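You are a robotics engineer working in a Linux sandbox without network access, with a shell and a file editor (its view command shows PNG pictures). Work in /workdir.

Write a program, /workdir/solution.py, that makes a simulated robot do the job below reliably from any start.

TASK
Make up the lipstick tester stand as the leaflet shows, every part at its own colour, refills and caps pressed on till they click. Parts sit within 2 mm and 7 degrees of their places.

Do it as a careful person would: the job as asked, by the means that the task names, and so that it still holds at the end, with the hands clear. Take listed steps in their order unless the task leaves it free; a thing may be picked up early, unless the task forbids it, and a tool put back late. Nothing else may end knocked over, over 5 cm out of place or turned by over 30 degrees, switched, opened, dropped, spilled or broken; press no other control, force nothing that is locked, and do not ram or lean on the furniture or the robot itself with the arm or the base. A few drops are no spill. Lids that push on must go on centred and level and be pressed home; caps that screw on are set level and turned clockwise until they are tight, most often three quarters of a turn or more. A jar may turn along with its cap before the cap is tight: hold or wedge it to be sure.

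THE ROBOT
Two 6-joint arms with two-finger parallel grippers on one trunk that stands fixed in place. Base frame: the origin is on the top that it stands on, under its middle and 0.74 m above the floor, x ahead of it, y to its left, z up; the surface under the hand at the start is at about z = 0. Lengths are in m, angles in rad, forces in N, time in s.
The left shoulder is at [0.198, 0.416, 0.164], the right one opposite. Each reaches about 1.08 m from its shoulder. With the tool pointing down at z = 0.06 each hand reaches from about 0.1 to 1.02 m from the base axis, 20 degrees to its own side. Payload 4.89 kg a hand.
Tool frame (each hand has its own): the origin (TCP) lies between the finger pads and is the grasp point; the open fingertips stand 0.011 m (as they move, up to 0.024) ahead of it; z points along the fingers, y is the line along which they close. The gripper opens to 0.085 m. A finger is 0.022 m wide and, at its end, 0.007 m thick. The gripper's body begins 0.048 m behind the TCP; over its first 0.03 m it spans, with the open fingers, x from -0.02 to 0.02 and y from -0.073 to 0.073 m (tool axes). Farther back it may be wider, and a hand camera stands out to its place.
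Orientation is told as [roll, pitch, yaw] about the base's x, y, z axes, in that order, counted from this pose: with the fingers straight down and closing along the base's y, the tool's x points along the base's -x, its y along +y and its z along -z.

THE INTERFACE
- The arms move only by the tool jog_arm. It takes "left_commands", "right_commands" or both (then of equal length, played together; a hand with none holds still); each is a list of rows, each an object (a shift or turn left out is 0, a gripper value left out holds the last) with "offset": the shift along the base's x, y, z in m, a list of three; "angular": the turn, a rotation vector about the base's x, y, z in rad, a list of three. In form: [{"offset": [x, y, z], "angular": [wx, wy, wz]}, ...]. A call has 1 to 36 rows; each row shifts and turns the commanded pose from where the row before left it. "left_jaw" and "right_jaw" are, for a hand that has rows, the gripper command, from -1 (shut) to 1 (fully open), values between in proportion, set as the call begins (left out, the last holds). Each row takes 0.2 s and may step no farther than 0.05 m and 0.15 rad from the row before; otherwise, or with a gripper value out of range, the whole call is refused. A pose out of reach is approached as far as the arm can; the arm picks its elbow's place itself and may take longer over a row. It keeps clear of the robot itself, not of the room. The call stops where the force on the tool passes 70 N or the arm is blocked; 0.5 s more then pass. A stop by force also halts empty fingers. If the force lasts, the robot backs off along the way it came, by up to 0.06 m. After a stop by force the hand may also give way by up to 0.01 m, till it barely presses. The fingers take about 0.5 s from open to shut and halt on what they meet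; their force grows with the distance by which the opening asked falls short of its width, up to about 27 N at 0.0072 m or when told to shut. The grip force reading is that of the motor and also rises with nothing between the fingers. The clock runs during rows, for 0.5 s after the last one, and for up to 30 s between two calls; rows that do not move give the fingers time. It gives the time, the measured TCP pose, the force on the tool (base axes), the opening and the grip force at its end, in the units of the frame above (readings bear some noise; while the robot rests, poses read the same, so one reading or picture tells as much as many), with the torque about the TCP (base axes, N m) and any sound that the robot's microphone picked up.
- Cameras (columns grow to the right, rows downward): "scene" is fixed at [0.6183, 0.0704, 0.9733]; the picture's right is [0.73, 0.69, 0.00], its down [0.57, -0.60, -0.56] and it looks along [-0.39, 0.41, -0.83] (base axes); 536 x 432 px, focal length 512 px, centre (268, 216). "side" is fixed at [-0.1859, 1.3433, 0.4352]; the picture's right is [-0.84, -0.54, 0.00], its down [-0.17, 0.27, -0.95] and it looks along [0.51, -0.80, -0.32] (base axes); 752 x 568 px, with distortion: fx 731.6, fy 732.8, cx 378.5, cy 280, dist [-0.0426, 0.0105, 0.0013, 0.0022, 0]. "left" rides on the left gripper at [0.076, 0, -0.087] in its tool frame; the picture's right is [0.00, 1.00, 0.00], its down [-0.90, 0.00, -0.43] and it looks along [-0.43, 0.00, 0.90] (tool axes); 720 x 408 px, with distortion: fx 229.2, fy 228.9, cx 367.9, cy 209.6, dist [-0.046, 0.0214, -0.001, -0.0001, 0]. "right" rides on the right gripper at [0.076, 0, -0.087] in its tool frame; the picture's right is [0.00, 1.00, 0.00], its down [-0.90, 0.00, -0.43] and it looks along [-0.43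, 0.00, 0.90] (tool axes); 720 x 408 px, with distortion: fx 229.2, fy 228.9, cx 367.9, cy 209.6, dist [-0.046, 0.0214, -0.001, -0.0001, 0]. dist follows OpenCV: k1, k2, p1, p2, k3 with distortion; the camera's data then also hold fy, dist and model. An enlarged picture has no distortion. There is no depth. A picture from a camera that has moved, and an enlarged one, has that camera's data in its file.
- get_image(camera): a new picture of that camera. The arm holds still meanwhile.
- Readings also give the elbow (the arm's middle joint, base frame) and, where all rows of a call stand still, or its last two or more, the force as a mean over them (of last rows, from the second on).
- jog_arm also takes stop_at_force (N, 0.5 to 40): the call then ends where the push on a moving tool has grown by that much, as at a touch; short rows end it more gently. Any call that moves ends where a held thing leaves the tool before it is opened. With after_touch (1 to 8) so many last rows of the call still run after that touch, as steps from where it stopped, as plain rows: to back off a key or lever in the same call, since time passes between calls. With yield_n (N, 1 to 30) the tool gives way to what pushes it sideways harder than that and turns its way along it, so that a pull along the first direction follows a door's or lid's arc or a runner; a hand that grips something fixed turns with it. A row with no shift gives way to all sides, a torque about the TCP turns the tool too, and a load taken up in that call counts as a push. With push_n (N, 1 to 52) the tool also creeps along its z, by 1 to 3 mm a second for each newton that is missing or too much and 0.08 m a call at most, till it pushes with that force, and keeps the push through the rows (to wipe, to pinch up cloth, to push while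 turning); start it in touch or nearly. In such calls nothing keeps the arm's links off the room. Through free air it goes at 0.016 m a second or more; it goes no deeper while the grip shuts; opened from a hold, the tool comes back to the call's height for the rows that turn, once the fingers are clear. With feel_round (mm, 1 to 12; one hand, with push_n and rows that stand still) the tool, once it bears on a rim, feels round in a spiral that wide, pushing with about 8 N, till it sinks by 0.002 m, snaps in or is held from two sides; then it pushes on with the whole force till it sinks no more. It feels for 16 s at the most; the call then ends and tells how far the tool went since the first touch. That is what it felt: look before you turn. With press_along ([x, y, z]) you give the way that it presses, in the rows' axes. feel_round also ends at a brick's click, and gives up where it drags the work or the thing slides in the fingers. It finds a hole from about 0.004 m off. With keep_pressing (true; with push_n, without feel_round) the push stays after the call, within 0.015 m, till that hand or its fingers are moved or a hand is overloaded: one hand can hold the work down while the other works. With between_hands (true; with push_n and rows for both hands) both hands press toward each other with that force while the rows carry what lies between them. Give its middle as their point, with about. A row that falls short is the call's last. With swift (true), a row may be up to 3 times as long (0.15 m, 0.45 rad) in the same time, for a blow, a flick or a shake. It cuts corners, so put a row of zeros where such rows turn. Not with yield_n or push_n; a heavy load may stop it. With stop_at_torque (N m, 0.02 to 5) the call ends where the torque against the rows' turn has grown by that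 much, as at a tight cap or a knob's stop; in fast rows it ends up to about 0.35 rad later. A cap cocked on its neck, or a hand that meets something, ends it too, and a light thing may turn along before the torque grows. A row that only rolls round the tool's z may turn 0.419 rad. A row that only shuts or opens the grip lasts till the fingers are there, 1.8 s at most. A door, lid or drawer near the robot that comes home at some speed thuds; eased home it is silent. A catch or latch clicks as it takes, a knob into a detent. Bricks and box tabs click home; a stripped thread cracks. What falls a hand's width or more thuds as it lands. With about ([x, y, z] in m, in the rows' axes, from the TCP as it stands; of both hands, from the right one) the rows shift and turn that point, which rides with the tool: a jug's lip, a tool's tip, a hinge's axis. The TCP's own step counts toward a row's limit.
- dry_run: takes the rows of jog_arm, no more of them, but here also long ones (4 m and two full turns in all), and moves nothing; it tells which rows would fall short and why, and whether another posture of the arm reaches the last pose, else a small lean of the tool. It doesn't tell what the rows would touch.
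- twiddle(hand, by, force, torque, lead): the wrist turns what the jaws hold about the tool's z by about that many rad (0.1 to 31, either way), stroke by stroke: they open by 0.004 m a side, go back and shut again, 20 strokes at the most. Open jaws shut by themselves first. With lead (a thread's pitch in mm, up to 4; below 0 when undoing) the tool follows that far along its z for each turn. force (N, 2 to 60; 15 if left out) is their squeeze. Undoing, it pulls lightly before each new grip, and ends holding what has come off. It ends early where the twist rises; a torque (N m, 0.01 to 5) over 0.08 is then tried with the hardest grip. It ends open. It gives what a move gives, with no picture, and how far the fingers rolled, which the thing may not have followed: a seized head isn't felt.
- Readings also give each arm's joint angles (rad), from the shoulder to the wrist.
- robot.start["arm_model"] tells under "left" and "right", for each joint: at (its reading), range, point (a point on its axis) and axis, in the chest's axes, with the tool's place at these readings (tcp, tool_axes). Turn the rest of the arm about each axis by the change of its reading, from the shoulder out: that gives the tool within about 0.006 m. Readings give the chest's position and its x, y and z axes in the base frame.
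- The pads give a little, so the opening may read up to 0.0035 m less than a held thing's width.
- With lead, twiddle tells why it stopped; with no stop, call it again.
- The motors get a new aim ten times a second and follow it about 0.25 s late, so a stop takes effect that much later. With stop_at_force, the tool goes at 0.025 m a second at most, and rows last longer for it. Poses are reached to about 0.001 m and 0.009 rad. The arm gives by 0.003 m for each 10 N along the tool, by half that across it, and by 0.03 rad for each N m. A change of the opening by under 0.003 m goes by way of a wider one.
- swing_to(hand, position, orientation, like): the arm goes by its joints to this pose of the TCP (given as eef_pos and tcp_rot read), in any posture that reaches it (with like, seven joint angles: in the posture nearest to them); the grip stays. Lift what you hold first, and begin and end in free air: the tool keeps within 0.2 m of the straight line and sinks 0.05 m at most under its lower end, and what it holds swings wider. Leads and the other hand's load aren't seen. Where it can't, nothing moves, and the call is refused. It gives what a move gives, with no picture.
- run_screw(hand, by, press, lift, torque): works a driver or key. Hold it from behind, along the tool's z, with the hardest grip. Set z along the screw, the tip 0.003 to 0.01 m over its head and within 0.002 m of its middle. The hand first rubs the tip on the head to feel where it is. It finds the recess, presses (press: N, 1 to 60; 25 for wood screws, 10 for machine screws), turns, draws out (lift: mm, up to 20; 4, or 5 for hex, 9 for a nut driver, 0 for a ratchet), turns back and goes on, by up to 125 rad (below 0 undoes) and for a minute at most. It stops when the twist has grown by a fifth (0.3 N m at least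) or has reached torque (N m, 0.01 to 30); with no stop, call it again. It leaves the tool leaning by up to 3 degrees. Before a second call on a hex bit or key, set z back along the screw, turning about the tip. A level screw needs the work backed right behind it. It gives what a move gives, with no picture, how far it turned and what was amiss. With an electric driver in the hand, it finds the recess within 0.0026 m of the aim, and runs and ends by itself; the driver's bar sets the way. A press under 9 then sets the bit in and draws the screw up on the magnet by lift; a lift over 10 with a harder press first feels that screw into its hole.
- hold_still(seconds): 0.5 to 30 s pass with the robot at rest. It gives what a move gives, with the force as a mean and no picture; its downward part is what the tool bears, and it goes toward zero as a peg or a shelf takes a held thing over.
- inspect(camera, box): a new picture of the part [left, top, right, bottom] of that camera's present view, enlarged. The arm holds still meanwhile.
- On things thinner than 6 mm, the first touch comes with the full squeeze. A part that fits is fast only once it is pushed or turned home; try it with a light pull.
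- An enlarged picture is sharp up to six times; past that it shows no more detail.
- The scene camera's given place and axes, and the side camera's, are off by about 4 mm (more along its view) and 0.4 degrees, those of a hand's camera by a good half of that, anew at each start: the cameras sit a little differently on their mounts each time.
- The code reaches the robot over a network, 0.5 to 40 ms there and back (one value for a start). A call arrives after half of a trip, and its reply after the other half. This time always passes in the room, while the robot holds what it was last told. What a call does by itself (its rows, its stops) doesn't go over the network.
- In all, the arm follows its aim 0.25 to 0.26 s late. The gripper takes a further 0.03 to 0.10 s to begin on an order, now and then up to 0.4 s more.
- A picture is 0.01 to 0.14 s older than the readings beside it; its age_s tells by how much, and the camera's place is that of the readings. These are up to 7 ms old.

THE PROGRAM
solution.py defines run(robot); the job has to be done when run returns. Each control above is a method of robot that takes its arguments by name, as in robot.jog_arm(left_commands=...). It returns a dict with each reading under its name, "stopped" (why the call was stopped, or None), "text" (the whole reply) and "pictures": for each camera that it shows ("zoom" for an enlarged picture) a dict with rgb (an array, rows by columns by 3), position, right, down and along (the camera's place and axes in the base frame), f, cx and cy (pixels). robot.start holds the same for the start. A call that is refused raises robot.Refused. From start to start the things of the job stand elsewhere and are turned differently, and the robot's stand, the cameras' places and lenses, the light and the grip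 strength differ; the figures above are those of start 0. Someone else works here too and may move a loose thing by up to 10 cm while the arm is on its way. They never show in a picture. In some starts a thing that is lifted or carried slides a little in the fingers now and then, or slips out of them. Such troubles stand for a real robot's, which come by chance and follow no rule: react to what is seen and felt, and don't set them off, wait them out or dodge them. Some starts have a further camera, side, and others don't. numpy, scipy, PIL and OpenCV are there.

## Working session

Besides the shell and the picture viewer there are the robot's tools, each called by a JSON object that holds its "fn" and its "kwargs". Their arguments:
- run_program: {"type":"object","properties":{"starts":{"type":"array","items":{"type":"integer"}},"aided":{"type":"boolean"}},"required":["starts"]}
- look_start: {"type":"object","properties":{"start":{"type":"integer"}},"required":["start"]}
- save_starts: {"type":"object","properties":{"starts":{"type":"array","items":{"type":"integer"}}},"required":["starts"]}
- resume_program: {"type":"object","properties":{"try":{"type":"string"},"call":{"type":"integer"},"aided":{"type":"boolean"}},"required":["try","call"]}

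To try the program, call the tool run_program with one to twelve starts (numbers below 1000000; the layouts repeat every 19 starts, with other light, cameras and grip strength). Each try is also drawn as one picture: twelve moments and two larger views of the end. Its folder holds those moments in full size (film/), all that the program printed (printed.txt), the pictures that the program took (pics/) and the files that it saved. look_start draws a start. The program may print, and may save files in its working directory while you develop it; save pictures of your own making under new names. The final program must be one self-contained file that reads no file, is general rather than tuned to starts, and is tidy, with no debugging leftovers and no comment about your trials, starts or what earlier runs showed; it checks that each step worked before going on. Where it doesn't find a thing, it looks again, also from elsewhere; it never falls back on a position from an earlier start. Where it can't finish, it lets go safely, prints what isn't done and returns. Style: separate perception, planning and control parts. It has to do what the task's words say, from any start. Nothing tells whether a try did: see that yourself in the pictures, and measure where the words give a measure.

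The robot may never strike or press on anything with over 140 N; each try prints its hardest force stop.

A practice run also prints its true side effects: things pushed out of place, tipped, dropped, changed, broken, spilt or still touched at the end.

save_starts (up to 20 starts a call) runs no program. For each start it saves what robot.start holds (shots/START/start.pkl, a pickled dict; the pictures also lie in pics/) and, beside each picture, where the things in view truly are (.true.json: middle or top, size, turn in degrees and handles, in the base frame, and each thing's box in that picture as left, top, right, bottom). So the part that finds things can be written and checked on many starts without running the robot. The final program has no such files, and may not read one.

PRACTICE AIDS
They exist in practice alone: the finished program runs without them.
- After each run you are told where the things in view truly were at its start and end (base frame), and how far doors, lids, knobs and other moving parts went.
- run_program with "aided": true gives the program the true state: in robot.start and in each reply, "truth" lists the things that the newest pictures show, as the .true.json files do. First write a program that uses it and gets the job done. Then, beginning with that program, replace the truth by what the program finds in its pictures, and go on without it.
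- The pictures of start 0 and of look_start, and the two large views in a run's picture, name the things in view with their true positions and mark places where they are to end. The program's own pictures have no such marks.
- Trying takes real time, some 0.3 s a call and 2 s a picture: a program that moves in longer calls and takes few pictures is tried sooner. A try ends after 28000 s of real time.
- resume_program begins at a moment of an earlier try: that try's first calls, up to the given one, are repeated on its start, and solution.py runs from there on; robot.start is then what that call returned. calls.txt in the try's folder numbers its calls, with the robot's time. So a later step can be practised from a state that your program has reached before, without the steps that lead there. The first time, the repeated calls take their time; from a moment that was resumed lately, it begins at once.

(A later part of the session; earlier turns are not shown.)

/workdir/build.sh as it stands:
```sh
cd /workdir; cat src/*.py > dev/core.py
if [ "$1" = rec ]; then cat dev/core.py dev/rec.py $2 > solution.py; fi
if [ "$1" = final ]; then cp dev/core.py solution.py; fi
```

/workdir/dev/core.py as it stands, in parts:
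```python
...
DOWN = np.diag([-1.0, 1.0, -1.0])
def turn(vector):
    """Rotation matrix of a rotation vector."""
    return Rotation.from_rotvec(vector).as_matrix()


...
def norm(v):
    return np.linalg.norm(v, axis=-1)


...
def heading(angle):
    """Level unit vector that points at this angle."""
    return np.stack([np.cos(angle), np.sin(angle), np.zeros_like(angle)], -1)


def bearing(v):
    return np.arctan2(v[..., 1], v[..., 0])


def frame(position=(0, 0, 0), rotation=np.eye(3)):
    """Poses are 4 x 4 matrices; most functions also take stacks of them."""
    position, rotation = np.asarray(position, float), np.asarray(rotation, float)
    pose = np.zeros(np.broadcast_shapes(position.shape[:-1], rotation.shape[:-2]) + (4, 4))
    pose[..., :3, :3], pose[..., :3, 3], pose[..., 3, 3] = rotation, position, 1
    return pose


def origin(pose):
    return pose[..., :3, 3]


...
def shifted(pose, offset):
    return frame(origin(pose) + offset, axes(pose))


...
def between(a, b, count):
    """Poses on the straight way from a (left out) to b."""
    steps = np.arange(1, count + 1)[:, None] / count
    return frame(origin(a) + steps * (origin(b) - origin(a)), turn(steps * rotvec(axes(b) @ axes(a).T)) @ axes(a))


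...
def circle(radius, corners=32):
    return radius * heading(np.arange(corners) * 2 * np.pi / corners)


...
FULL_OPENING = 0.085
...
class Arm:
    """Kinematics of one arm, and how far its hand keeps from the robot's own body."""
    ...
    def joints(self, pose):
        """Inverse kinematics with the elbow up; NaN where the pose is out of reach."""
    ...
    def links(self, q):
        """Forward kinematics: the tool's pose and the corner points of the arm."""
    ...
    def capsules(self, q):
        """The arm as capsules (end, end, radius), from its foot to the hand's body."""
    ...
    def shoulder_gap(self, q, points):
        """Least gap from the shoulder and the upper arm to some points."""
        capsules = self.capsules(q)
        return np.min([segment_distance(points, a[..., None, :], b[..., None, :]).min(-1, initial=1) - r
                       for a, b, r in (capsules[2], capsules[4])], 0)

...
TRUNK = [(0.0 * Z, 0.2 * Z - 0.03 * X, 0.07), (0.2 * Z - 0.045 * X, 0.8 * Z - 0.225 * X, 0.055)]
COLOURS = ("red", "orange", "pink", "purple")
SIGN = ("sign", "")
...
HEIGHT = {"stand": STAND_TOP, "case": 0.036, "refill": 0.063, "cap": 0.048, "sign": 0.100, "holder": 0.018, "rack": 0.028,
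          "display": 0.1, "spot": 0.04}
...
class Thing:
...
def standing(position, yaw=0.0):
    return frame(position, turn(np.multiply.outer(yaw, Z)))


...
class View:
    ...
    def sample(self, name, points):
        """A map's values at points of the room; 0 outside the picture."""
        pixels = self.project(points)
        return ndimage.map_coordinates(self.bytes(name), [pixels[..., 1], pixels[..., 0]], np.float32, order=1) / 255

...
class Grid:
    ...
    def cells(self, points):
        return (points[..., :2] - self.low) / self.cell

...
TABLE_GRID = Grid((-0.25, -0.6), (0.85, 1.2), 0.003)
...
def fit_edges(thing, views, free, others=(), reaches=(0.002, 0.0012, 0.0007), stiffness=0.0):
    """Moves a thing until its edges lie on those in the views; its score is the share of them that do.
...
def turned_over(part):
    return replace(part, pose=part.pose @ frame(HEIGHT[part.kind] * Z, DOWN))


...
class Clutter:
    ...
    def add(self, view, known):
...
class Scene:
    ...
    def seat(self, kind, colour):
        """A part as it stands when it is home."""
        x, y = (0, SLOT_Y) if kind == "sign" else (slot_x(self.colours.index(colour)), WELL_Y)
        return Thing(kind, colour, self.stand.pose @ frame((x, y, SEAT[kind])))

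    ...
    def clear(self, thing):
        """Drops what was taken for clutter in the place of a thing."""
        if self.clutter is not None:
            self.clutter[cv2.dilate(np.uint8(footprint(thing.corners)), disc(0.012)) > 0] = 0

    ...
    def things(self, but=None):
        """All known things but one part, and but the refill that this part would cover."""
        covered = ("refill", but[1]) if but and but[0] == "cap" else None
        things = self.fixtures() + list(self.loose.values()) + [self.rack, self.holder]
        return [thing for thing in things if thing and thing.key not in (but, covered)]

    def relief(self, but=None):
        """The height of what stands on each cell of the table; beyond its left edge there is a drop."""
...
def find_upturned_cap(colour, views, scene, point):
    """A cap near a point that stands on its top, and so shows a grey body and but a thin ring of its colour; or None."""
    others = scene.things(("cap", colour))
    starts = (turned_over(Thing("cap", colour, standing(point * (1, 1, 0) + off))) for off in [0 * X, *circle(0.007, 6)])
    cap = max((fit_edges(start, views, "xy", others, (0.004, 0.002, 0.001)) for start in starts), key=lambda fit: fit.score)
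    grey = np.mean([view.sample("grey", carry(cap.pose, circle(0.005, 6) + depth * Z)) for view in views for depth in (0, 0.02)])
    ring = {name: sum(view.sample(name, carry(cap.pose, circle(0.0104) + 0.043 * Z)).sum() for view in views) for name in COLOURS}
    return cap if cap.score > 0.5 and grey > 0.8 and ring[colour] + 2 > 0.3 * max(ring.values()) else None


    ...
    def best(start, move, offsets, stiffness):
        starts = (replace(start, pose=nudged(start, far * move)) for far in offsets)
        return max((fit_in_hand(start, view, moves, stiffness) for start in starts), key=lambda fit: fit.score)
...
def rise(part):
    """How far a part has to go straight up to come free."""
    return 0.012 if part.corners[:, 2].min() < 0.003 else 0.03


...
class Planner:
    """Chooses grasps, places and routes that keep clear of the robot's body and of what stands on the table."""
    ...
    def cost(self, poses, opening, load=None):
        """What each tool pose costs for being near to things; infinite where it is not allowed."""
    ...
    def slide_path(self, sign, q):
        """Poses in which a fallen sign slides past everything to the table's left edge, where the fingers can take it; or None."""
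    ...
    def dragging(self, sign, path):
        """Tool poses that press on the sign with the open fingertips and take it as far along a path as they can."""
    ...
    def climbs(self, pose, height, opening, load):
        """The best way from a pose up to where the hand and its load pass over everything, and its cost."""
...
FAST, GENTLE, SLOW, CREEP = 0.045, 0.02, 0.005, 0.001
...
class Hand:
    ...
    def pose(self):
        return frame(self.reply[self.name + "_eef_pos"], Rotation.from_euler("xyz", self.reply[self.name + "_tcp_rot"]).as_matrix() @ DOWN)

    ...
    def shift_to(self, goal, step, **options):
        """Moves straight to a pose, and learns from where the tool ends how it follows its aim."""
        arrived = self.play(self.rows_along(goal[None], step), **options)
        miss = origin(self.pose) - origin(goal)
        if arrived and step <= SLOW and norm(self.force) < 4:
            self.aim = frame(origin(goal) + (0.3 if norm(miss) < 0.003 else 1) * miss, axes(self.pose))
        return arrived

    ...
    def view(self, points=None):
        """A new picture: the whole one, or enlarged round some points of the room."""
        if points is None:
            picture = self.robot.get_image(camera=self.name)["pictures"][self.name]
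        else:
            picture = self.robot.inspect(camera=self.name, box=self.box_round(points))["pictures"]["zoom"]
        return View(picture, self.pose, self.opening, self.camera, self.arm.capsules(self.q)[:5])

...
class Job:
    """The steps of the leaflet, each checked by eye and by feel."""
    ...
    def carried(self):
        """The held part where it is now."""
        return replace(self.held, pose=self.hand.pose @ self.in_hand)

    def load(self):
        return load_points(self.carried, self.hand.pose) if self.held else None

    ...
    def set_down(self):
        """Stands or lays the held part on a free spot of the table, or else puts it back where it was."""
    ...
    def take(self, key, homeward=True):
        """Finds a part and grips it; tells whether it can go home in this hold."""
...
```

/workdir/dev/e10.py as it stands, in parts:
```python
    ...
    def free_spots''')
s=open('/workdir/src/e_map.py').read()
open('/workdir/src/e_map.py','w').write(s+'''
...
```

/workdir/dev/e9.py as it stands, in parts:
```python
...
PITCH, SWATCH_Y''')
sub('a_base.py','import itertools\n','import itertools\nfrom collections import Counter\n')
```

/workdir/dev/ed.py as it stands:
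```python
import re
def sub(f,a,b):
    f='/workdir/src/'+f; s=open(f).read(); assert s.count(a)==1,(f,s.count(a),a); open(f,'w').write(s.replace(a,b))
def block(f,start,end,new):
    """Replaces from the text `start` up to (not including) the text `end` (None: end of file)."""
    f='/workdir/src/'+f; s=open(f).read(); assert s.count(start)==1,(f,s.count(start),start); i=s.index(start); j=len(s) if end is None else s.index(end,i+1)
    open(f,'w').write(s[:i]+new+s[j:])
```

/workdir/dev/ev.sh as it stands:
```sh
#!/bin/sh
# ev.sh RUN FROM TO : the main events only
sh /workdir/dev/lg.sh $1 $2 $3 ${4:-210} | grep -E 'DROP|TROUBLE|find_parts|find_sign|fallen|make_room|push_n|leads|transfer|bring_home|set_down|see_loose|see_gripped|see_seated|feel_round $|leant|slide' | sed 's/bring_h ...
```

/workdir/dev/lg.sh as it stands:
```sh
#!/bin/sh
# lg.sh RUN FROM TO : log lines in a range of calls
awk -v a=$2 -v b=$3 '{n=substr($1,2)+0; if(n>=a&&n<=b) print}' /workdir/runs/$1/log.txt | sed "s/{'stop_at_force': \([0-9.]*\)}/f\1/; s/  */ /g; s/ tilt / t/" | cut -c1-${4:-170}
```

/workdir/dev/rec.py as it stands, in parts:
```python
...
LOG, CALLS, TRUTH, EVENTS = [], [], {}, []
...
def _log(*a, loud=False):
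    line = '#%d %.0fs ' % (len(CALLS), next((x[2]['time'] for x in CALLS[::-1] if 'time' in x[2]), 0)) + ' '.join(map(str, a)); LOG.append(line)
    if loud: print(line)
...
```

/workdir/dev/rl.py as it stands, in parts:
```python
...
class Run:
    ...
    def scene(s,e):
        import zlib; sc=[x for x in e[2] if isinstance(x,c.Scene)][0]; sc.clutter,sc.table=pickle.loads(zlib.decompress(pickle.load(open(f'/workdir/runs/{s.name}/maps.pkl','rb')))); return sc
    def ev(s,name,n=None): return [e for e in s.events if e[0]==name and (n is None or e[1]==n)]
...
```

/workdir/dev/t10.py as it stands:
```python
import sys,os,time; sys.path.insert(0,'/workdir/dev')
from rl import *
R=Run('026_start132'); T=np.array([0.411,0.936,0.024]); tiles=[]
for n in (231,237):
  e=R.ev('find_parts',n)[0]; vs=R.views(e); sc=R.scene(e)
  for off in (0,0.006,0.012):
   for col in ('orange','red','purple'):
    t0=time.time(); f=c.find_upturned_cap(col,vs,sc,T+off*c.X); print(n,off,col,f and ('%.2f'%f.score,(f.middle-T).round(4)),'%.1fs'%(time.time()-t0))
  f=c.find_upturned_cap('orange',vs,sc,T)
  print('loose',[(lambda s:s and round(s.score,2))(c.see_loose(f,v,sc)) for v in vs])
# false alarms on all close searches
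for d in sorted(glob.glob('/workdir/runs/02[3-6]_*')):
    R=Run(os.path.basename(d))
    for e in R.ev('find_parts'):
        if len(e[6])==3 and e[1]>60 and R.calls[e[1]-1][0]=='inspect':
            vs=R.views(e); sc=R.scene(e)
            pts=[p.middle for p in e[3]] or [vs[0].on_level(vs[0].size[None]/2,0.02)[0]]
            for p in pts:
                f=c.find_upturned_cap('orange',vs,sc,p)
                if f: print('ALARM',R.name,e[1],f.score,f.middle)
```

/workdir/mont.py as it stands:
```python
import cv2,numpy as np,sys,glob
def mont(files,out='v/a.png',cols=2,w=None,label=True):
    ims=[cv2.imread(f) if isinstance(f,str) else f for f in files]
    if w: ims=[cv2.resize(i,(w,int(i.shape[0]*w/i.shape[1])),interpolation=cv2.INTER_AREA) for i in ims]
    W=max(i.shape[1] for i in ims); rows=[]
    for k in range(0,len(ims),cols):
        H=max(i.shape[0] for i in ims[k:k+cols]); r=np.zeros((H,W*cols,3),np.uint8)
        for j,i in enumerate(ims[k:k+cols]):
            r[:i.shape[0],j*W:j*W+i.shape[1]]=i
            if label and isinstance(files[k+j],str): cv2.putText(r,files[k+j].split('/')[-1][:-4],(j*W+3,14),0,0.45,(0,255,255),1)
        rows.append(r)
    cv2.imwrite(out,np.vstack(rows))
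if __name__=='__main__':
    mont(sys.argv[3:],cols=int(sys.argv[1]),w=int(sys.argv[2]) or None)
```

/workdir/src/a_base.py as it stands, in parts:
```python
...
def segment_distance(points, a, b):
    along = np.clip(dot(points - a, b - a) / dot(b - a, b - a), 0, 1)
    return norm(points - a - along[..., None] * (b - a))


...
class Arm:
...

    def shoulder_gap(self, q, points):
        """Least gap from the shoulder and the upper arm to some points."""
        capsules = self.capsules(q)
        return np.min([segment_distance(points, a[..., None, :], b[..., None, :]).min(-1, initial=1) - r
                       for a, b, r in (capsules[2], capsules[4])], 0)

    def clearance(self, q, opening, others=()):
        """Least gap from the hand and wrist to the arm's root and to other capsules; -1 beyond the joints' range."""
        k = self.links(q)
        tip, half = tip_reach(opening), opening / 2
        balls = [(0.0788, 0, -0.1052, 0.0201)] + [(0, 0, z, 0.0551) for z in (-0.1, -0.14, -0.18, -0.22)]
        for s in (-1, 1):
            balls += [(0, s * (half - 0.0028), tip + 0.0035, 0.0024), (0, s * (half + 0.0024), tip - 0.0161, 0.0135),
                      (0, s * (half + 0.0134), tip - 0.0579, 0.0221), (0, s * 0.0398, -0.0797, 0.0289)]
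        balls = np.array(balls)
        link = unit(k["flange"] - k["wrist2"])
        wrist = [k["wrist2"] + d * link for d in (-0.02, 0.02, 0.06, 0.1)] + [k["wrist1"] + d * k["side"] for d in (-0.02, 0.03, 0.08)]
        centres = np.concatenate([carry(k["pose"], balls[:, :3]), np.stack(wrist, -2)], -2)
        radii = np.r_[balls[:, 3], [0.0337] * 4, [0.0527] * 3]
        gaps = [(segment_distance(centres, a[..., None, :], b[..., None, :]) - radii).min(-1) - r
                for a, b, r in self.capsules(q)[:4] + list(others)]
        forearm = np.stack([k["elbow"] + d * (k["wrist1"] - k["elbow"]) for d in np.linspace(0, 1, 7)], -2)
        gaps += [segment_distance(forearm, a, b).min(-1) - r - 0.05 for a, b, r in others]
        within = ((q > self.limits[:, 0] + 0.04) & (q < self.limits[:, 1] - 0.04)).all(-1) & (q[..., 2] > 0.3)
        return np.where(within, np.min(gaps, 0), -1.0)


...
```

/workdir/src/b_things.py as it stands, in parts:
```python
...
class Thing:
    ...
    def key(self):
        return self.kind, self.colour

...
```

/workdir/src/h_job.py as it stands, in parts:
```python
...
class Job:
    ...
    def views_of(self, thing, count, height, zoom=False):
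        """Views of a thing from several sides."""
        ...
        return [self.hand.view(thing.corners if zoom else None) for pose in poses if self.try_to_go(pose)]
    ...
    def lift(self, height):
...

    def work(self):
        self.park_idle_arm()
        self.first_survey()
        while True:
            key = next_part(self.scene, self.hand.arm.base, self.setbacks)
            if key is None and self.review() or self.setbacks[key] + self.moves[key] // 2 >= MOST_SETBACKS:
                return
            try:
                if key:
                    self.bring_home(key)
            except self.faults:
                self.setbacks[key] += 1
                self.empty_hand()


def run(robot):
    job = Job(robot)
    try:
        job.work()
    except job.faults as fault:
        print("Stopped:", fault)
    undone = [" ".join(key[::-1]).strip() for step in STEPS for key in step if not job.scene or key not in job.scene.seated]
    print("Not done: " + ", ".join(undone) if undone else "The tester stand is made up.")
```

```bash
cd /workdir && python3 - <<'E'
import sys; sys.path.insert(0,'dev')
from ed import *
block('e_map.py','''    others = scene.things(("cap", colour))''','''    ring = {name''','''    feet = point * (1, 1, 0) + np.mgrid[-0.02:0.021:0.002, -0.02:0.021:0.002, :1].reshape(3, -1).T
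    body = feet[:, None] + np.concatenate([circle(0.009, 8) + height * Z for height in (0.02, HEIGHT["cap"])])
    grey = np.mean([view.sample("grey", body).mean(1) for view in views], 0) * scene.table[tuple(np.int32(TABLE_GRID.cells(point))[::-1])]
    cap = turned_over(Thing("cap", colour, standing(feet[grey.argmax()])))
    cap = fit_edges(cap, views, "xy", scene.things(cap.key), (0.004, 0.002, 0.001))
''')
sub('e_map.py','cap.score > 0.5 and grey > 0.8 and','cap.score > 0.6 and grey.max() > 0.8 and')
sub('e_map.py',' * scene.table[tuple(np.int32(TABLE_GRID.cells(point))[::-1])]','')
E
sh build.sh; OMP_NUM_THREADS=1 python3 dev/t10.py | grep -v "red\|purple"; cat dev/g9.py;  cat > dev/t11.py <<'E'
import sys,os,time; sys.path.insert(0,'/workdir/dev')
from rl import *
from core import *
R=Run('026_start134'); e=R.ev('find_fallen_sign',367)[0]; sc=R.scene(e); sign=e[3]; sc.loose[SIGN]=sign
arm,rarm=Arm('left',R.start),Arm('right',R.start); others=TRUNK+rarm.capsules(np.array([0.5,0,1.05,2.62,np.pi/2,0.6]))
def st(n):
    r=R.calls[n-1][2]; return frame(r['left_eef_pos'],Rotation.from_euler('xyz',r['left_tcp_rot']).as_matrix()@DOWN),np.array(r['left_joint angles'])[Arm.JOINTS]
P=Planner(arm,others,sc,SIGN)
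for n in range(354,369):
    if 'left_eef_pos' in R.calls[n-1][2]:
        p,q=st(n); print(n,origin(p).round(3),q.round(2),'gap %.3f'%arm.shoulder_gap(q,P.tall),R.calls[n-1][2]['left_force'])
    for t in R.calls[n-1][2].get('truth') or []:
        if 'stand' in t['name'] or 'purple-top' in t['name']: print('   ',n,t['name'],t['centre'],t['yaw'],t['tilt'])
p,q=st(368); path=P.slide_path(sign,q); print(len(path),[(origin(x)[:2].round(3),round(np.degrees(bearing(x[:3,2])))) for x in path])
tools=P.dragging(sign, path if len(path)<11 else path[:-5]); print(len(tools)); print(arm.joints(tools).round(2)); g=shifted(tools[0],0.04*Z)
P0=Planner(arm,others,sc)
print('cost goal',P0.cost(g[None],FULL_OPENING),'start',P0.cost(p[None],FULL_OPENING))
for h in (0.13,0.18,0.24,0.3): print(h,[P0.climbs(x,h,FULL_OPENING,None)[1] for x in (p,g)])
H=sc.relief(None); im=cv2.applyColorMap(np.uint8(np.clip(H/0.3,0,1)*255),cv2.COLORMAP_JET); im[H<=0]=(0,0,0); im[(H<=0)&sc.table]=(110,110,110)
for t in tools: cv2.circle(im,tuple(np.int32(TABLE_GRID.cells(origin(t)))),2,(255,0,255),-1)
im=im[::-1][180:520]; im=cv2.resize(im,None,fx=1.5,fy=1.5)
f=cv2.imread(sorted(glob.glob('/workdir/runs/026_start134/film/*.png'))[-1]); f=cv2.resize(f,(f.shape[1]*im.shape[0]//f.shape[0],im.shape[0]))
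cv2.imwrite('/workdir/v/a.png',np.hstack([im,f]))
E
OMP_NUM_THREADS=1 python3 dev/t11.py
```

```text
231 0 orange ('0.83', array([0.0007, 0.0001, 0.    ])) 0.2s
231 0.006 orange ('0.83', array([0.0007, 0.0001, 0.    ])) 0.1s
231 0.012 orange ('0.83', array([0.0007, 0.0001, 0.    ])) 0.1s
loose [0.85, 0.83, 0.86, 0.73]
237 0 orange ('0.88', array([ 0.0002, -0.0001,  0.    ])) 0.2s
237 0.006 orange ('0.88', array([ 0.0002, -0.0001,  0.    ])) 0.1s
237 0.012 orange ('0.88', array([ 0.0002, -0.0001,  0.    ])) 0.1s
loose [0.89, 0.93, 0.81]
ALARM 026_start132 237 0.8798178099631251 [0.4112 0.9359 0.024 ]
ALARM 026_start132 589 0.8292242172287732 [0.4115 0.9358 0.024 ]
from rl import *
from core import *
from lib import draw_map
ims=[]
for a in sys.argv[1:]:
    n,ks=a.split(':'); R=Run(n); arm,rarm=Arm('left',R.start),Arm('right',R.start); others=TRUNK+rarm.capsules(np.array([0.5,0,1.05,2.62,np.pi/2,0.6]))
    for k in eval(ks+','):
        e=R.ev('find_fallen_sign',k)[0]; sc=R.scene(e); s=e[3]; sc.loose[SIGN]=s; P=Planner(arm,others,sc,SIGN); q=arm.joints(e[4][0]); path=P.slide_path(s,q)
        tools=P.dragging(s,path if len(path)<11 else path[:-5]); print(n,k,len(tools),len(path))
        raw=np.zeros(TABLE_GRID.shape+(3,),np.uint8); im=draw_map(np.maximum(sc.relief(SIGN),0),sc.table); K=2
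        im=cv2.resize(im,None,fx=K,fy=K,interpolation=cv2.INTER_NEAREST)
        def px(p): c_=TABLE_GRID.cells(p); return np.int32(K*np.c_[TABLE_GRID.shape[0]-.5-c_[:,1],TABLE_GRID.shape[1]-.5-c_[:,0]])
        for x in path[::4]: cv2.polylines(im,[cv2.convexHull(px(replace(s,pose=x).corners))],True,(0,200,0),1)
        cv2.polylines(im,[cv2.convexHull(px(s.corners))],True,(255,255,255),2)
        for t in tools: cv2.polylines(im,[px(carry(t,np.array([(0,-.046,0),(0,.046,0)])))],False,(255,0,255),1)
        ims.append(im[150:660,120:620])
mont(ims,'/workdir/v/a.png',3,w=420)
354 [ 0.262 -0.172  0.17 ] [1.03 0.36 1.61 1.96 1.58 0.68] gap 0.110 [-0.4, -0.1, 0.4]
    354 black tester stand [0.169, 0.206, 0.013] 155.0 0
    354 purple-topped cap [0.112, 0.246, 0.074] 66.0 0
355 [ 0.284 -0.059  0.06 ] [ 1.13  0.44  1.9   2.17  2.16 -1.27] gap 0.114 [0.1, -0.4, 0.8]
    355 black tester stand [0.169, 0.206, 0.013] 155.0 0
    355 purple-topped cap [0.112, 0.246, 0.074] 66.0 0
356 [ 0.283 -0.06   0.019] [ 1.13  0.52  1.92  2.27  2.16 -1.27] gap 0.114 [-0.5, -0.1, 0.8]
    356 black tester stand [0.169, 0.206, 0.013] 155.0 0
    356 purple-topped cap [0.112, 0.246, 0.074] 66.0 0
357 [0.424 0.151 0.019] [ 0.63  0.41  2.09  2.26  2.14 -1.13] gap 0.081 [1.3, -4.1, 14.6]
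    357 black tester stand [0.169, 0.206, 0.013] 155.0 0
    357 purple-topped cap [0.112, 0.246, 0.074] 66.0 0
358 [0.532 0.423 0.019] [-0.    0.41  2.29  2.88  2.16 -1.89] gap 0.010 [-1.4, -1.6, 14.4]
    358 black tester stand [0.169, 0.206, 0.013] 155.0 0
    358 purple-topped cap [0.112, 0.246, 0.074] 66.0 0
359 [0.531 0.423 0.054] [-0.    0.32  2.28  2.78  2.16 -1.89] gap 0.010 [-0.4, -0.2, 0.1]
    359 black tester stand [0.169, 0.206, 0.013] 155.0 0
    359 purple-topped cap [0.112, 0.246, 0.074] 66.0 0
360 [0.55 0.31 0.2 ] [-0.05  0.05  1.91  1.96  1.57 -2.84] gap 0.007 [0.2, 0.1, 0.3]
    360 black tester stand [0.169, 0.206, 0.013] 155.0 0
    360 purple-topped cap [0.117, 0.243, 0.075] 66.0 6
    361 black tester stand [0.169, 0.206, 0.013] 155.0 0
    361 purple-topped cap [0.117, 0.243, 0.075] 66.0 6
362 [0.552 0.31  0.2  ] [-0.04  0.05  1.9   1.96  1.58 -0.04] gap 0.007 [-0.1, 0.1, -0.4]
    362 black tester stand [0.169, 0.206, 0.013] 155.0 0
    362 purple-topped cap [0.116, 0.243, 0.075] 66.0 6
    363 black tester stand [0.169, 0.206, 0.013] 155.0 0
    363 purple-topped cap [0.116, 0.243, 0.075] 66.0 6
364 [0.55  0.308 0.17 ] [-0.04  0.08  1.96  2.04  1.58 -0.04] gap 0.007 [0.9, 0.7, 1.2]
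    364 black tester stand [0.169, 0.206, 0.013] 155.0 0
    364 purple-topped cap [0.115, 0.243, 0.075] 66.0 5
    365 black tester stand [0.169, 0.206, 0.013] 155.0 0
    365 purple-topped cap [0.115, 0.243, 0.075] 66.0 5
366 [0.549 0.308 0.17 ] [-0.05  0.08  1.96  2.04  1.57 -2.84] gap 0.007 [-0.9, -0.1, 0.4]
    366 black tester stand [0.169, 0.206, 0.013] 155.0 0
    366 purple-topped cap [0.116, 0.243, 0.075] 66.0 6
    367 black tester stand [0.169, 0.206, 0.013] 155.0 0
    367 purple-topped cap [0.116, 0.243, 0.075] 66.0 6
368 [0.549 0.308 0.17 ] [-0.05  0.08  1.96  2.04  1.57 -2.84] gap 0.007 [0.1, -0.5, 0.5]
    368 black tester stand [0.169, 0.206, 0.013] 155.0 0
    368 purple-topped cap [0.116, 0.243, 0.075] 66.0 6
6 [(array([0.563, 0.382]), 133), (array([0.577, 0.397]), 135), (array([0.577, 0.409]), 135), (array([0.577, 0.421]), 135), (array([0.577, 0.433]), 135), (array([0.577, 0.445]), 135)]
6
[[-0.61  0.29  2.48  2.87  0.97  1.75]
 [-0.61  0.31  2.44  2.87  0.97  1.78]
 [-0.64  0.31  2.43  2.84  0.97  1.75]
 [-0.66  0.31  2.42  2.82  0.97  1.72]
 [-0.69  0.31  2.41  2.79  0.96  1.69]
 [-0.71  0.31  2.4   2.76  0.96  1.66]]
cost goal [2.1448] start [4.6567]
0.13 [np.float64(3.895789899496115), np.float64(0.4374820356663095)]
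0.18 [np.float64(3.895789899496115), np.float64(0.6967665071118776)]
0.24 [np.float64(3.7762693438154846), np.float64(0.804592976255597)]
0.3 [np.float64(3.723491113861675), np.float64(0.9176149279945081)]
```

View /workdir/v/a.png

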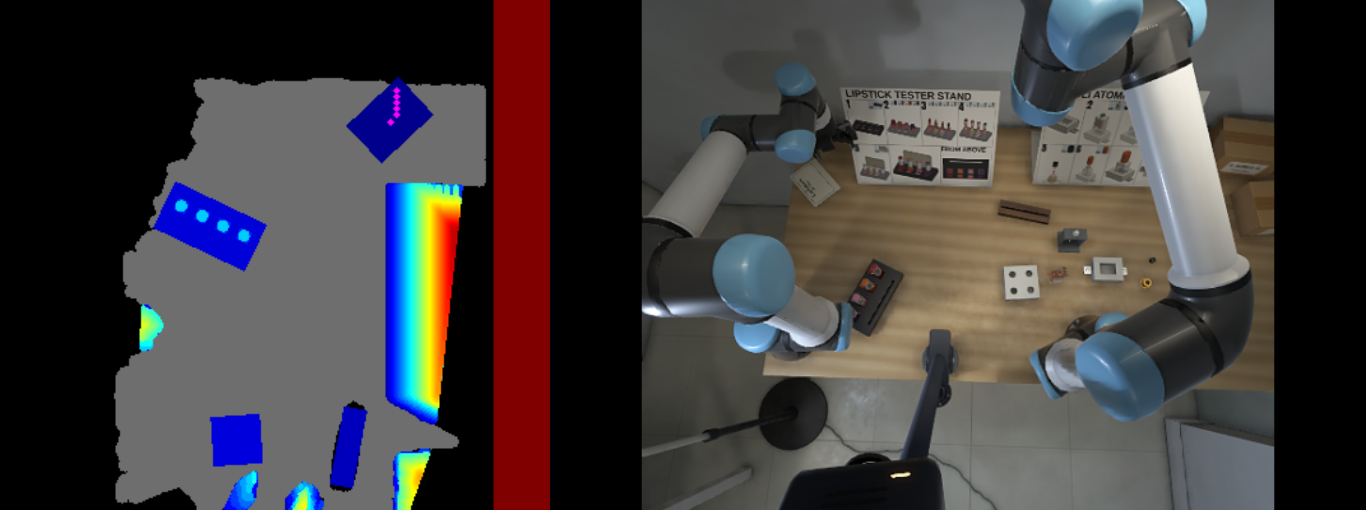

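```bash
cd /workdir && cat > dev/t12.py <<'E'
import sys,os,time; sys.path.insert(0,'/workdir/dev')
from rl import *
from core import *
for d in sorted(glob.glob('/workdir/runs/0*_start*')):
    name=os.path.basename(d)
    if not os.path.exists(d+'/rec.pkl'): continue
    try: D=pickle.load(open(d+'/rec.pkl','rb'))
    except Exception: continue
    if 'truth' not in D['start']: continue
    arm=Arm('left',D['start']); T={}; r0=D['start']; best={}; tilts={}
    for n,(nm,k,r) in enumerate(D['calls']):
        if nm=='jog_arm' and k.get('left_commands'):
            p=np.array(r0['left_eef_pos']); A=Rotation.from_euler('xyz',r0['left_tcp_rot']).as_matrix()@DOWN; P=[]
            for row in k['left_commands']:
                p2=p+row.get('offset',0); A2=turn(np.array(row.get('angular',[0,0,0.])))@A; P+=list(between(frame(p,A),frame(p2,A2),4)); p,A=p2,A2
            q=arm.joints(np.array(P)); q=q[np.isfinite(q).all(1)]
            if not r['stopped'] and len(q):
              L=arm.links(q)
              for nme,t in T.items():
                top=t['foot_top_z'][1] if 'foot_top_z' in t else 0
                if 0.085<top<0.11 and ('lipstick refill' in nme or 'topped cap' in nme) and norm((np.array(t['centre'])-arm.base)[:2])<0.215:
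                    rad=0.0097 if 'cap' in nme else 0.004
                    pts=np.r_[t['centre'][:2],top]+circle(rad,16); g=arm.shoulder_gap(q,pts); i=g.argmin()
                    rel=np.r_[t['centre'][:2],top]-arm.base; al=rel@L['side'][i]; lat=rel@heading(arm.sense*q[i,0])
                    if g[i]<best.get(nme,(0.014,))[0]: best[nme]=(g[i],n+1,al,lat,top,q[i,1])
        if 'left_eef_pos' in r: r0=r
        for t in r.get('truth') or []:
            T[t['name']]=t
            if t['name'] in best and n+1>=best[t['name']][1] and t['tilt']: tilts.setdefault(t['name'],(n+1,t['tilt']))
    for nme,b in best.items(): print(name,nme[:22],'gap %.4f #%d along %.3f lat %.3f top %.3f q1 %.2f'%b,tilts.get(nme,''))
E
OMP_NUM_THREADS=1 python3 dev/t12.py; python3 - <<'E'
import sys; sys.path.insert(0,'/workdir/dev')
from lib import *; from core import *
S=pickle.load(open('/workdir/dev/scenes.pkl','rb'))
print({s:round(min(norm((S[s][0].seat('cap',k).middle-(.06,.42,0))[:2]) for k in COLOURS),3) for s in S})
E
```

```text
012_start6 pink-topped cap gap 0.0094 #510 along 0.210 lat -0.000 top 0.098 q1 -0.55 
012_start6 purple lipstick refill gap 0.0056 #469 along 0.176 lat -0.000 top 0.091 q1 -0.57 (469, 91)
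012_start6 purple-topped cap gap -0.0022 #469 along 0.176 lat -0.000 top 0.098 q1 -0.57 (469, 91)
013_start1 pink-topped cap gap 0.0121 #249 along 0.214 lat -0.001 top 0.098 q1 -0.55 (386, 1)
013_start1 purple lipstick refill gap 0.0067 #249 along 0.180 lat 0.001 top 0.091 q1 -0.58 
024_start110 red lipstick refill gap -0.0034 #173 along 0.175 lat 0.001 top 0.100 q1 -0.44 (173, 33)
024_start113 red lipstick refill gap 0.0109 #833 along 0.194 lat -0.000 top 0.091 q1 -0.56 
025_start127 purple lipstick refill gap -0.0039 #199 along 0.178 lat 0.001 top 0.101 q1 -0.22 (199, 1)
025_start127 pink lipstick refill gap 0.0020 #219 along 0.192 lat -0.001 top 0.100 q1 -0.51 (219, 1)
026_start129 red lipstick refill gap -0.0045 #156 along 0.175 lat 0.002 top 0.101 q1 -0.58 (156, 2)
026_start132 red lipstick refill gap 0.0117 #325 along 0.195 lat 0.002 top 0.091 q1 -0.55 (453, 4)
026_start132 red-topped cap gap 0.0026 #632 along 0.198 lat 0.006 top 0.100 q1 -0.55 (453, 4)
026_start134 pink-topped cap gap 0.0121 #274 along 0.214 lat -0.000 top 0.098 q1 -0.59 
026_start134 purple lipstick refill gap 0.0069 #282 along 0.182 lat 0.001 top 0.091 q1 -0.54 (360, 6)
026_start134 purple-topped cap gap 0.0072 #360 along 0.176 lat 0.043 top 0.098 q1 0.05 (360, 6)
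{0: np.float64(0.225), 1: np.float64(0.181), 2: np.float64(0.207), 3: np.float64(0.247), 4: np.float64(0.199), 5: np.float64(0.285), 6: np.float64(0.175), 7: np.float64(0.253), 8: np.float64(0.234), 9: np.float64(0.185), 10: np.float64(0.233), 11: np.float64(0.291), 12: np.float64(0.187), 13: np.float64(0.244), 14: np.float64(0.256), 15: np.float64(0.257), 16: np.float64(0.291), 17: np.float64(0.221), 18: np.float64(0.196)}
```

```bash
cd /workdir && python3 - <<'E'
import sys; sys.path.insert(0,'dev')
from ed import *
block('a_base.py','''    def shoulder_gap(''','''    def clearance(''','''    def shoulder_gap(self, q, points):
        """Least gap from the shoulder, with the bulge of its housing, and from the upper arm to some points."""
        housing, bulge, upper = (segment_distance(points, a[..., None, :], b[..., None, :]) - r for a, b, r in self.capsules(q)[2:5])
        bulge = np.maximum(bulge + 0.005, self.base[2] - 0.07 - points[..., 2])
        return np.min([housing, bulge, upper], (0, -1), initial=1)

''')
sub('h_job.py','''    def work(self):''','''    def stand_back(self):
        """Takes the hand up, clear of everything."""
        with contextlib.suppress(*self.faults):
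            if self.scene and not self.views_of(self.scene.stand, 1, 0.24):
                self.lift(0.05)

    def work(self):''')
sub('h_job.py','''        print("Stopped:", fault)
''','''        print("Stopped:", fault)
    job.stand_back()
''')
E
sh build.sh; cd dev; export OMP_NUM_THREADS=1; (python3 pl1.py 1 2 4 6 > o1.txt &  python3 pl1.py 9 12 18 17 > o2.txt; wait); cat o1.txt o2.txt | cut -c1-260; cat pl3.py; cat chaos.py k_sign.py
```

```text
1 8/1s v3 pole 0.064 0.052 orange case c15.3/1.6 l50 d3.6; sign c1.6/1.3 l-10 d0.0
2 5/0s v3  sign c1.1/0.4 l-10 d0.0
4 6/1s v3  pink case c5.1/2.2 l50 d0.7; sign c1.0/0.4 l-10 d0.0
6 6/1s v3  orange refill c17.3/1.5 l68 d4.0 STAND; orange refill c0.7/0.5 l0 d0.0; sign c1.5/0.8 l-10 d0.0
149 MB
9 6/1s v3  sign c0.9/0.4 l-10 d0.0
12 7/1s v3  purple refill c13.2/1.7 l68 d2.2 STAND; purple refill c0.7/0.4 l10 d0.0; sign c1.0/0.7 l-10 d0.0
18 6/1s v3  orange refill c7.7/2.9 l60 d1.0; sign c1.0/0.4 l-10 d0.0
17 5/1s v3  sign c1.1/0.4 l-10 d0.0
154 MB
from lib import *
from core import *
S=pickle.load(open('scenes.pkl','rb'))
for s,k in [[(1,('case','orange')),(6,('refill','orange')),(8,('refill','orange'))],[(12,('refill','purple')),(13,('case','purple')),(10,('refill','orange')),(4,('case','pink'))]][int(sys.argv[1])]:
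    sc0,start,_=S[s]; arm,rarm=Arm('left',start),Arm('right',start); others=TRUNK+rarm.capsules(np.array([0.5,0,1.05,2.62,np.pi/2,0.6])); q=arm.joints(pointing_down(np.array([.36,.42,.24]),0.))
    sc0.searched=[]; out=[]
    while (n:=next_part(sc0,arm.base,Counter()))!=k: sc0.loose.pop(n); sc0.seated.add(n)
    rng=np.random.default_rng(0); j=lambda t,w=0.03: t and replace(t,pose=nudged(t,np.r_[rng.normal(0,.0012,2),0,0,0,rng.normal(0,w)]))
    for i in range(24):
        sc=replace(sc0,loose={a:j(b) for a,b in sc0.loose.items()},rack=j(sc0.rack,.01),stand=j(sc0.stand,.005))
        c,b=Planner(arm,others,sc,k).transfer(sc.loose[k],q); out.append(c); s==1 and b and print(round(c),b[1].lean,b[1].bite,b[1].turns,b[2],end=" | ")
    print(s,k,sc0.loose[k].middle.round(3),np.sort(out).round(0),flush=True)

# ---- practice only: drops on purpose
_P, _KINDS = 0.55, ('case', 'refill', 'cap')
_rng = np.random.default_rng(); _drops = Counter()
_go = Job.try_to_go
def _chaos_go(self, goal):
    if self.held and self.held.kind in _KINDS and _drops[self.held.key] < 2 and self.__dict__.get('_last') is not self.held:
        self._last = self.held
        legs = self.planner().route(self.hand.aim, goal, self.hand.opening, self.load())
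        if legs and _rng.random() < _P:
            _drops[self.held.key] += 1; rows = []
            for k, leg in enumerate(legs): rows += self.hand.rows_along(leg, FAST if k == 1 else GENTLE) + [{}]
            n = int(_rng.integers(3, len(rows) + 1)); self.hand.play(rows[:n])
            self.hand.play((rows[n:] + [{}, {}])[:2], left_jaw=float(2 * (self.hand.opening + 0.012) / FULL_OPENING - 1)); self.hand.set_opening(0); self.hand.aim = self.hand.pose
            _log('DROP', self.held.name, n, len(rows), _f(self.carried.middle, 1, 3)); self.check_grip()
    return _go(self, goal)
Job.try_to_go = _chaos_go

_P, _KINDS = 1.0, ('sign',)
_drops[SIGN] = 1
```

```bash
cd /workdir && cat dev/mkstate.py dev/resume.py; cat > dev/k_rim.py <<'E'

# ---- practice only: aims the sign beside its slot the first times
_lu, _misses = Job.line_up, Counter()
def _off_line_up(self):
    home = _lu(self)
    if self.held.kind == 'sign' and _misses[0] < 2:
        _misses[0] += 1; off = (0.004 if len(CALLS) % 2 else -0.004) * self.carried.pose[:3, 0]
        self.hand.shift_to(shifted(self.hand.aim, off), SLOW); _log('RIM', loud=True); return shifted(home, off)
    return home
Job.line_up = _off_line_up
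E
sed -n 220,226p runs/026_start132/calls.txt | cut -c1-150
```

```text
from rl import *
# mkstate.py RUN CALL : the job's state for resume_program, from the first event with a scene after that call
R=Run(sys.argv[1]); n=int(sys.argv[2]); e=[e for e in R.events if e[1]>n and any(isinstance(x,c.Scene) for x in e[2])][0]; sc=R.scene(e)
def plain(x):
    if isinstance(x,(c.Thing,c.Scene)): return (type(x).__name__,{k:plain(v) for k,v in vars(x).items()})
    if isinstance(x,dict): return {k:plain(v) for k,v in x.items()}
    return type(x)(plain(v) for v in x) if isinstance(x,(list,tuple)) else x
pickle.dump((plain(sc),e[4][2],R.start),open('/workdir/dev/state.pkl','wb')); print(e[0],e[1],len(sc.seated),list(sc.loose))

# ---- practice only: go on from a saved state
def _unplain(x):
    if isinstance(x, tuple) and len(x) == 2 and x[0] in ('Thing', 'Scene') and isinstance(x[1], dict):
        return globals()[x[0]](**{k: _unplain(v) for k, v in x[1].items()})
    if isinstance(x, dict): return {k: _unplain(v) for k, v in x.items()}
    return type(x)(_unplain(v) for v in x) if isinstance(x, (list, tuple)) else x
_S = pickle.load(open('/workdir/dev/state.pkl', 'rb'))
_rinit = _Rec.__init__
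def _ri(self, robot):
    _rinit(self, robot); self.start = dict(robot.start, arm_model=_S[2]['arm_model'], pictures=_S[2]['pictures']); self.start['chest position'] = _S[2]['chest position']
_Rec.__init__ = _ri
def _park(self): self.others = TRUNK + self.idle.arm.capsules(self.idle.q)
def _survey(self):
    self.scene = _unplain(_S[0]); self.hand.camera.__dict__.update(_S[1]); _surveyed(self, None)
Job.park_idle_arm, Job.first_survey = _park, _survey
220 366.2 s jog_arm
221 366.3 s inspect
222 367.8 s jog_arm
223 370.6 s jog_arm
224 371.9 s jog_arm
225 371.9 s get_image
226 376.6 s jog_arm
```

```bash
cd /workdir && (cd dev && python3 mkstate.py 026_start132 223) && sh build.sh rec "dev/k_rim.py dev/resume.py"
```

```text
locate_stand 231 8 [('cap', 'pink'), ('cap', 'purple'), ('cap', 'orange'), ('cap', 'red'), ('sign', '')]
```

{"fn": "resume_program", "kwargs": {"try": "026_start132", "call": 223, "aided": true}}

```text
start 132: the program ran to its end; ended at 919 s after 262 calls; force stops 0; side effects: none; picture: runs/027_start132/film.png
truly, at the start (base frame, m): black tester stand middle [0.259, 0.584, 0.013], turned 6.0 degrees; red lipstick case middle [0.156, 0.799, 0.018], turned 45.0 degrees; orange lipstick case middle [0.205, 0.693, 0.018], turned -4.0 degrees; pink lipstick case middle [0.325, 0.876, 0.018], turned 86.0 degrees; purple lipstick case middle [0.435, 0.704, 0.018], turned 178.0 degrees; cream header sign middle [0.394, 0.33, 0.055], turned -97.0 degrees; red lipstick refill middle [0.288, 0.242, 0.031], turned 180.0 degrees; red-topped cap middle [0.314, 0.708, 0.024], turned -129.0 degrees; orange lipstick refill middle [0.041, 0.553, 0.009], turned -132.0 degrees; orange-topped cap middle [0.397, 0.864, 0.024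], turned -151.0 degrees; pink lipstick refill middle [0.306, 0.361, 0.039], turned -75.0 degrees; pink-topped cap middle [0.261, 0.793, 0.024], turned 4.0 degrees; purple lipstick refill middle [0.293, 0.408, 0.039], turned -75.0 degrees; purple-topped cap middle [0.358, 0.805, 0.024], turned 98.0 degrees; spray pump middle [0.355, 0.13, 0.057], turned -90.0 degrees; pump holder middle [0.355, 0.13, 0.041], turned -90.0 degrees
truly, at the end (base frame, m): black tester stand middle [0.259, 0.584, 0.013], turned 6.0 degrees; red lipstick case middle [0.192, 0.564, 0.03], turned -84.0 degrees; orange lipstick case middle [0.238, 0.57, 0.03], turned 6.0 degrees; pink lipstick case middle [0.284, 0.574, 0.03], turned 97.0 degrees; purple lipstick case middle [0.329, 0.579, 0.03], turned -174.0 degrees; cream header sign middle [0.256, 0.619, 0.062], turned -174.0 degrees; red lipstick refill middle [0.192, 0.564, 0.059], turned 141.0 degrees; red-topped cap middle [0.192, 0.564, 0.074], turned 72.0 degrees; orange lipstick refill middle [0.238, 0.57, 0.059], turned -132.0 degrees; orange-topped cap middle [0.238, 0.57, 0.074], turned -102.0 degrees; pink lipstick refill middle [0.284, 0.574, 0.059], turned -54.0 degrees; pink-topped cap middle [0.284, 0.574, 0.074], turned -139.0 degrees; purple lipstick refill middle [0.329, 0.579, 0.059], turned 21.0 degrees; purple-topped cap middle [0.329, 0.579, 0.074], turned 105.0 degrees; refill holder middle [0.276, 0.378, 0.014], turned -75.0 degrees; slotted sign holder middle [0.394, 0.33, 0.009], turned -95.0 degrees
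#3 375s TROUBLE the part is not where it was
#108 564s TROUBLE the part is not in the fingers
#124 598s TROUBLE there is no way to take the part
#145 660s TROUBLE there is no way to take the part
#170 739s TROUBLE there is no way to take the part
#210 831s RIM
#235 870s RIM
The tester stand is made up.
#262 918s end cpu 72 rss 244
```

```bash
cd /workdir && sh dev/ev.sh 027_start132 0 60 190 | head -30;  sh dev/lg.sh 027_start132 205 262 170 | grep -v "see_stand\|jog f4"
```

```text
#0 0s >> [('cap', 'orange')]
#0 0s transfer c1.0 lean 0 doubt 0.0 direct True
#3 375s see_loose None
#3 375s TROUBLE the part is not where it was
#3 375s >> [('cap', 'orange')]
#11 392s find_parts red cap 0.67 err (0.2 -0.0 0.0) t0/0; pink cap 0.66 err (0.1 -0.5 0.0) tilt 0/0; purple cap 0.63 err (0.6 -0.2 0.0) tilt 0/0; orange cap 0.60 err (0.6 0.7 -0.5) tilt 90/9
#11 392s transfer c4.6 lean -28 doubt 2.2 direct True
#13 400s see_loose orange cap s0.91 d(0.3 -0.1 0.0) err (0.9 0.6 -0.5) t90/90
#18 406s see_gripped orange cap s0.92 d(0.2 -0.0 0.1) err (0.4 0.8 -0.4) t90/90
#32 432s see_seated 1 orange cap s0.79 d(0.4 0.6 0.8) err (0.2 -0.2 0.8) t0/0
#32 432s >> [('cap', 'pink')]
#32 432s transfer c0.8 lean 0 doubt 0.0 direct True
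#35 437s see_loose pink cap s0.75 d(0.1 -0.2 0.0) err (-0.2 -0.2 0.0) t0/0
#40 443s see_gripped pink cap s0.92 d(-0.3 0.0 0.1) err (-0.5 -0.0 0.1) t0/1
#54 470s see_seated 1 pink cap s0.78 d(-0.2 -0.4 1.2) err (-0.6 -0.4 1.2) t0/0
#54 470s >> [('cap', 'purple')]
#54 470s transfer c0.2 lean 0 doubt 0.0 direct True
#57 475s see_loose purple cap s0.84 d(-0.0 -0.7 0.0) err (0.8 -0.2 0.0) t0/0
#205 824s see_held sign s0.96 d(-0.1 0.0 0.1) a(-0.0 0.0 -0.0) err (-0.6 1.1 0.1) t0/0
#208 829s see_held sign s0.95 d(0.0 -0.0 -0.1) a(0.0 -0.0 -0.0) err (-0.1 -0.0 0.8) t0/0
#210 831s RIM
#210 831s press_home 
#211 835s jog f5 (311.8 625.5 114.2) F (0.3 0.4 0.2) w3.8 STOP 19 touch 
#211 835s release 
#215 839s see_seated 1 None
#215 839s stand_views 
#221 849s see_seated 3 sign s0.85 d(-5.7 -1.1 8.4) a(-0.7 5.9 -0.0) err (0.8 0.3 1.4) t6/6
#221 849s bring_home [('sign', '')]
#221 849s transfer c0.6 lean -10 doubt 0.0 direct True
#228 861s line_up 
#230 863s see_held sign s0.96 d(-0.5 -0.2 -0.3) a(-0.0 0.2 -0.0) err (-0.1 0.3 1.1) t0/0
#233 868s see_held sign s0.96 d(0.2 -0.0 -0.0) a(0.0 -0.1 -0.0) err (-0.2 -0.2 0.7) t1/0
#235 870s RIM
#235 870s press_home 
#236 872s jog f5 (247.6 618.1 126.6) F (0.4 0.3 0.4) w4.2 STOP 6 touch 
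#237 873s line_up 
#239 874s see_held sign s0.96 d(-0.2 -0.0 -0.2) a(-0.0 0.1 -0.0) err (-0.0 -0.8 0.1) t0/0
#242 879s see_held sign s0.92 d(0.3 0.0 0.1) a(0.0 -0.1 0.0) err (-0.4 -0.1 0.4) t0/0
#243 880s press_home 
#244 885s jog f5 (251.6 618.9 113.4) F (-0.3 -0.1 -0.2) w4.2 STOP 20 touch 
#244 885s release 
#248 889s see_seated 1 None
#248 889s stand_views 
#254 902s see_seated 3 sign s0.87 d(0.7 -0.0 -0.2) a(-0.1 -0.0 0.0) err (0.0 0.0 -0.2) t0/0
#254 902s review 
#254 902s stand_views 
#260 914s see_seated 3 orange cap s0.68 d(-0.1 0.7 0.5) a(0.0 0.0 0.0) err (-0.2 -0.5 0.5) t0/0
#260 914s see_seated 3 pink cap s0.70 d(-0.0 -0.2 0.4) a(0.0 0.0 0.0) err (-0.4 -0.1 0.4) t0/0
#260 914s see_seated 3 purple cap s0.79 d(-0.3 -0.1 0.0) a(0.0 0.0 0.0) err (-0.0 0.2 0.0) t0/0
#260 914s see_seated 3 red cap s0.80 d(-0.2 0.5 0.1) a(0.0 0.0 0.0) err (-0.1 0.2 0.1) t0/0
#260 914s see_seated 3 sign s0.81 d(1.1 0.2 -0.3) a(0.1 0.0 0.0) err (0.4 0.3 -0.3) t0/0
#262 918s end cpu 72 rss 244
```

```bash
cd /workdir && cat > dev/k_head.py <<'E'

# ---- practice only: stands the first cap on its head and forgets it
_rp, _mode = Planner.resting_poses, {'on': True}
def _rest(self, part, q):
    goals, onward = _rp(self, part, q)
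    if _mode['on'] and part.kind == 'cap': onward = np.where(goals[:, 2, 2] < -0.5, 0, np.where(goals[:, 2, 2] > 0.5, np.inf, onward + 15))
    return goals, onward
Planner.resting_poses = _rest
_bh = Job.bring_home
def _head(self, key):
    if _mode['on'] and key[0] == 'cap':
        self.take(key, homeward=False); self.lift(rise(self.held)); self.set_down(); part = self.scene.loose[key]
        if part.tilt > 2.8:
            _mode['on'] = False; _log('HEAD', loud=True); self.moves.clear(); self.setbacks.clear()
            self.scene.loose[key] = replace(part, pose=standing(origin(part.pose) * (1, 1, 0) + 0.03 * X)); self.lost.add(key)
        return
    return _bh(self, key)
Job.bring_home = _head
E
sh build.sh rec "dev/k_head.py dev/resume.py"
```

```text
(no output)
```

{"fn": "resume_program", "kwargs": {"try": "026_start132", "call": 223, "aided": true}}

```text
start 132: the program ran to its end; ended at 929 s after 273 calls; force stops 0; side effects: none; picture: runs/028_start132/film.png
truly, at the start (base frame, m): black tester stand middle [0.259, 0.584, 0.013], turned 6.0 degrees; red lipstick case middle [0.156, 0.799, 0.018], turned 45.0 degrees; orange lipstick case middle [0.205, 0.693, 0.018], turned -4.0 degrees; pink lipstick case middle [0.325, 0.876, 0.018], turned 86.0 degrees; purple lipstick case middle [0.435, 0.704, 0.018], turned 178.0 degrees; cream header sign middle [0.394, 0.33, 0.055], turned -97.0 degrees; red lipstick refill middle [0.288, 0.242, 0.031], turned 180.0 degrees; red-topped cap middle [0.314, 0.708, 0.024], turned -129.0 degrees; orange lipstick refill middle [0.041, 0.553, 0.009], turned -132.0 degrees; orange-topped cap middle [0.397, 0.864, 0.024], turned -151.0 degrees; pink lipstick refill middle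 [0.306, 0.361, 0.039], turned -75.0 degrees; pink-topped cap middle [0.261, 0.793, 0.024], turned 4.0 degrees; purple lipstick refill middle [0.293, 0.408, 0.039], turned -75.0 degrees; purple-topped cap middle [0.358, 0.805, 0.024], turned 98.0 degrees; spray pump middle [0.355, 0.13, 0.057], turned -90.0 degrees; pump holder middle [0.355, 0.13, 0.041], turned -90.0 degrees
truly, at the end (base frame, m): black tester stand middle [0.259, 0.584, 0.013], turned 6.0 degrees; red lipstick case middle [0.192, 0.564, 0.03], turned -84.0 degrees; orange lipstick case middle [0.238, 0.57, 0.03], turned 6.0 degrees; pink lipstick case middle [0.284, 0.574, 0.03], turned 96.0 degrees; purple lipstick case middle [0.329, 0.58, 0.03], turned -174.0 degrees; cream header sign middle [0.256, 0.619, 0.062], turned 6.0 degrees; red lipstick refill middle [0.192, 0.564, 0.059], turned 141.0 degrees; red-topped cap middle [0.192, 0.564, 0.074], turned 72.0 degrees; orange lipstick refill middle [0.238, 0.57, 0.059], turned -132.0 degrees; orange-topped cap middle [0.238, 0.57, 0.074], turned -25.0 degrees; pink lipstick refill middle [0.284, 0.574, 0.059], turned -54.0 degrees; pink-topped cap middle [0.284, 0.574, 0.074], turned -36.0 degrees; purple lipstick refill middle [0.329, 0.58, 0.059], turned 21.0 degrees; purple-topped cap middle [0.329, 0.58, 0.074], turned 105.0 degrees; refill holder middle [0.276, 0.378, 0.014], turned -75.0 degrees; slotted sign holder middle [0.394, 0.33, 0.009], turned -97.0 degrees
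#0 0s TROUBLE there is no way to take the part
#49 485s HEAD
#91 581s TROUBLE the part is not in the fingers
#132 674s feel_round 
#154 712s feel_round 
#198 788s feel_round 
#230 840s TROUBLE the part is not in its seat
The tester stand is made up.
#273 928s end cpu 69 rss 246
```

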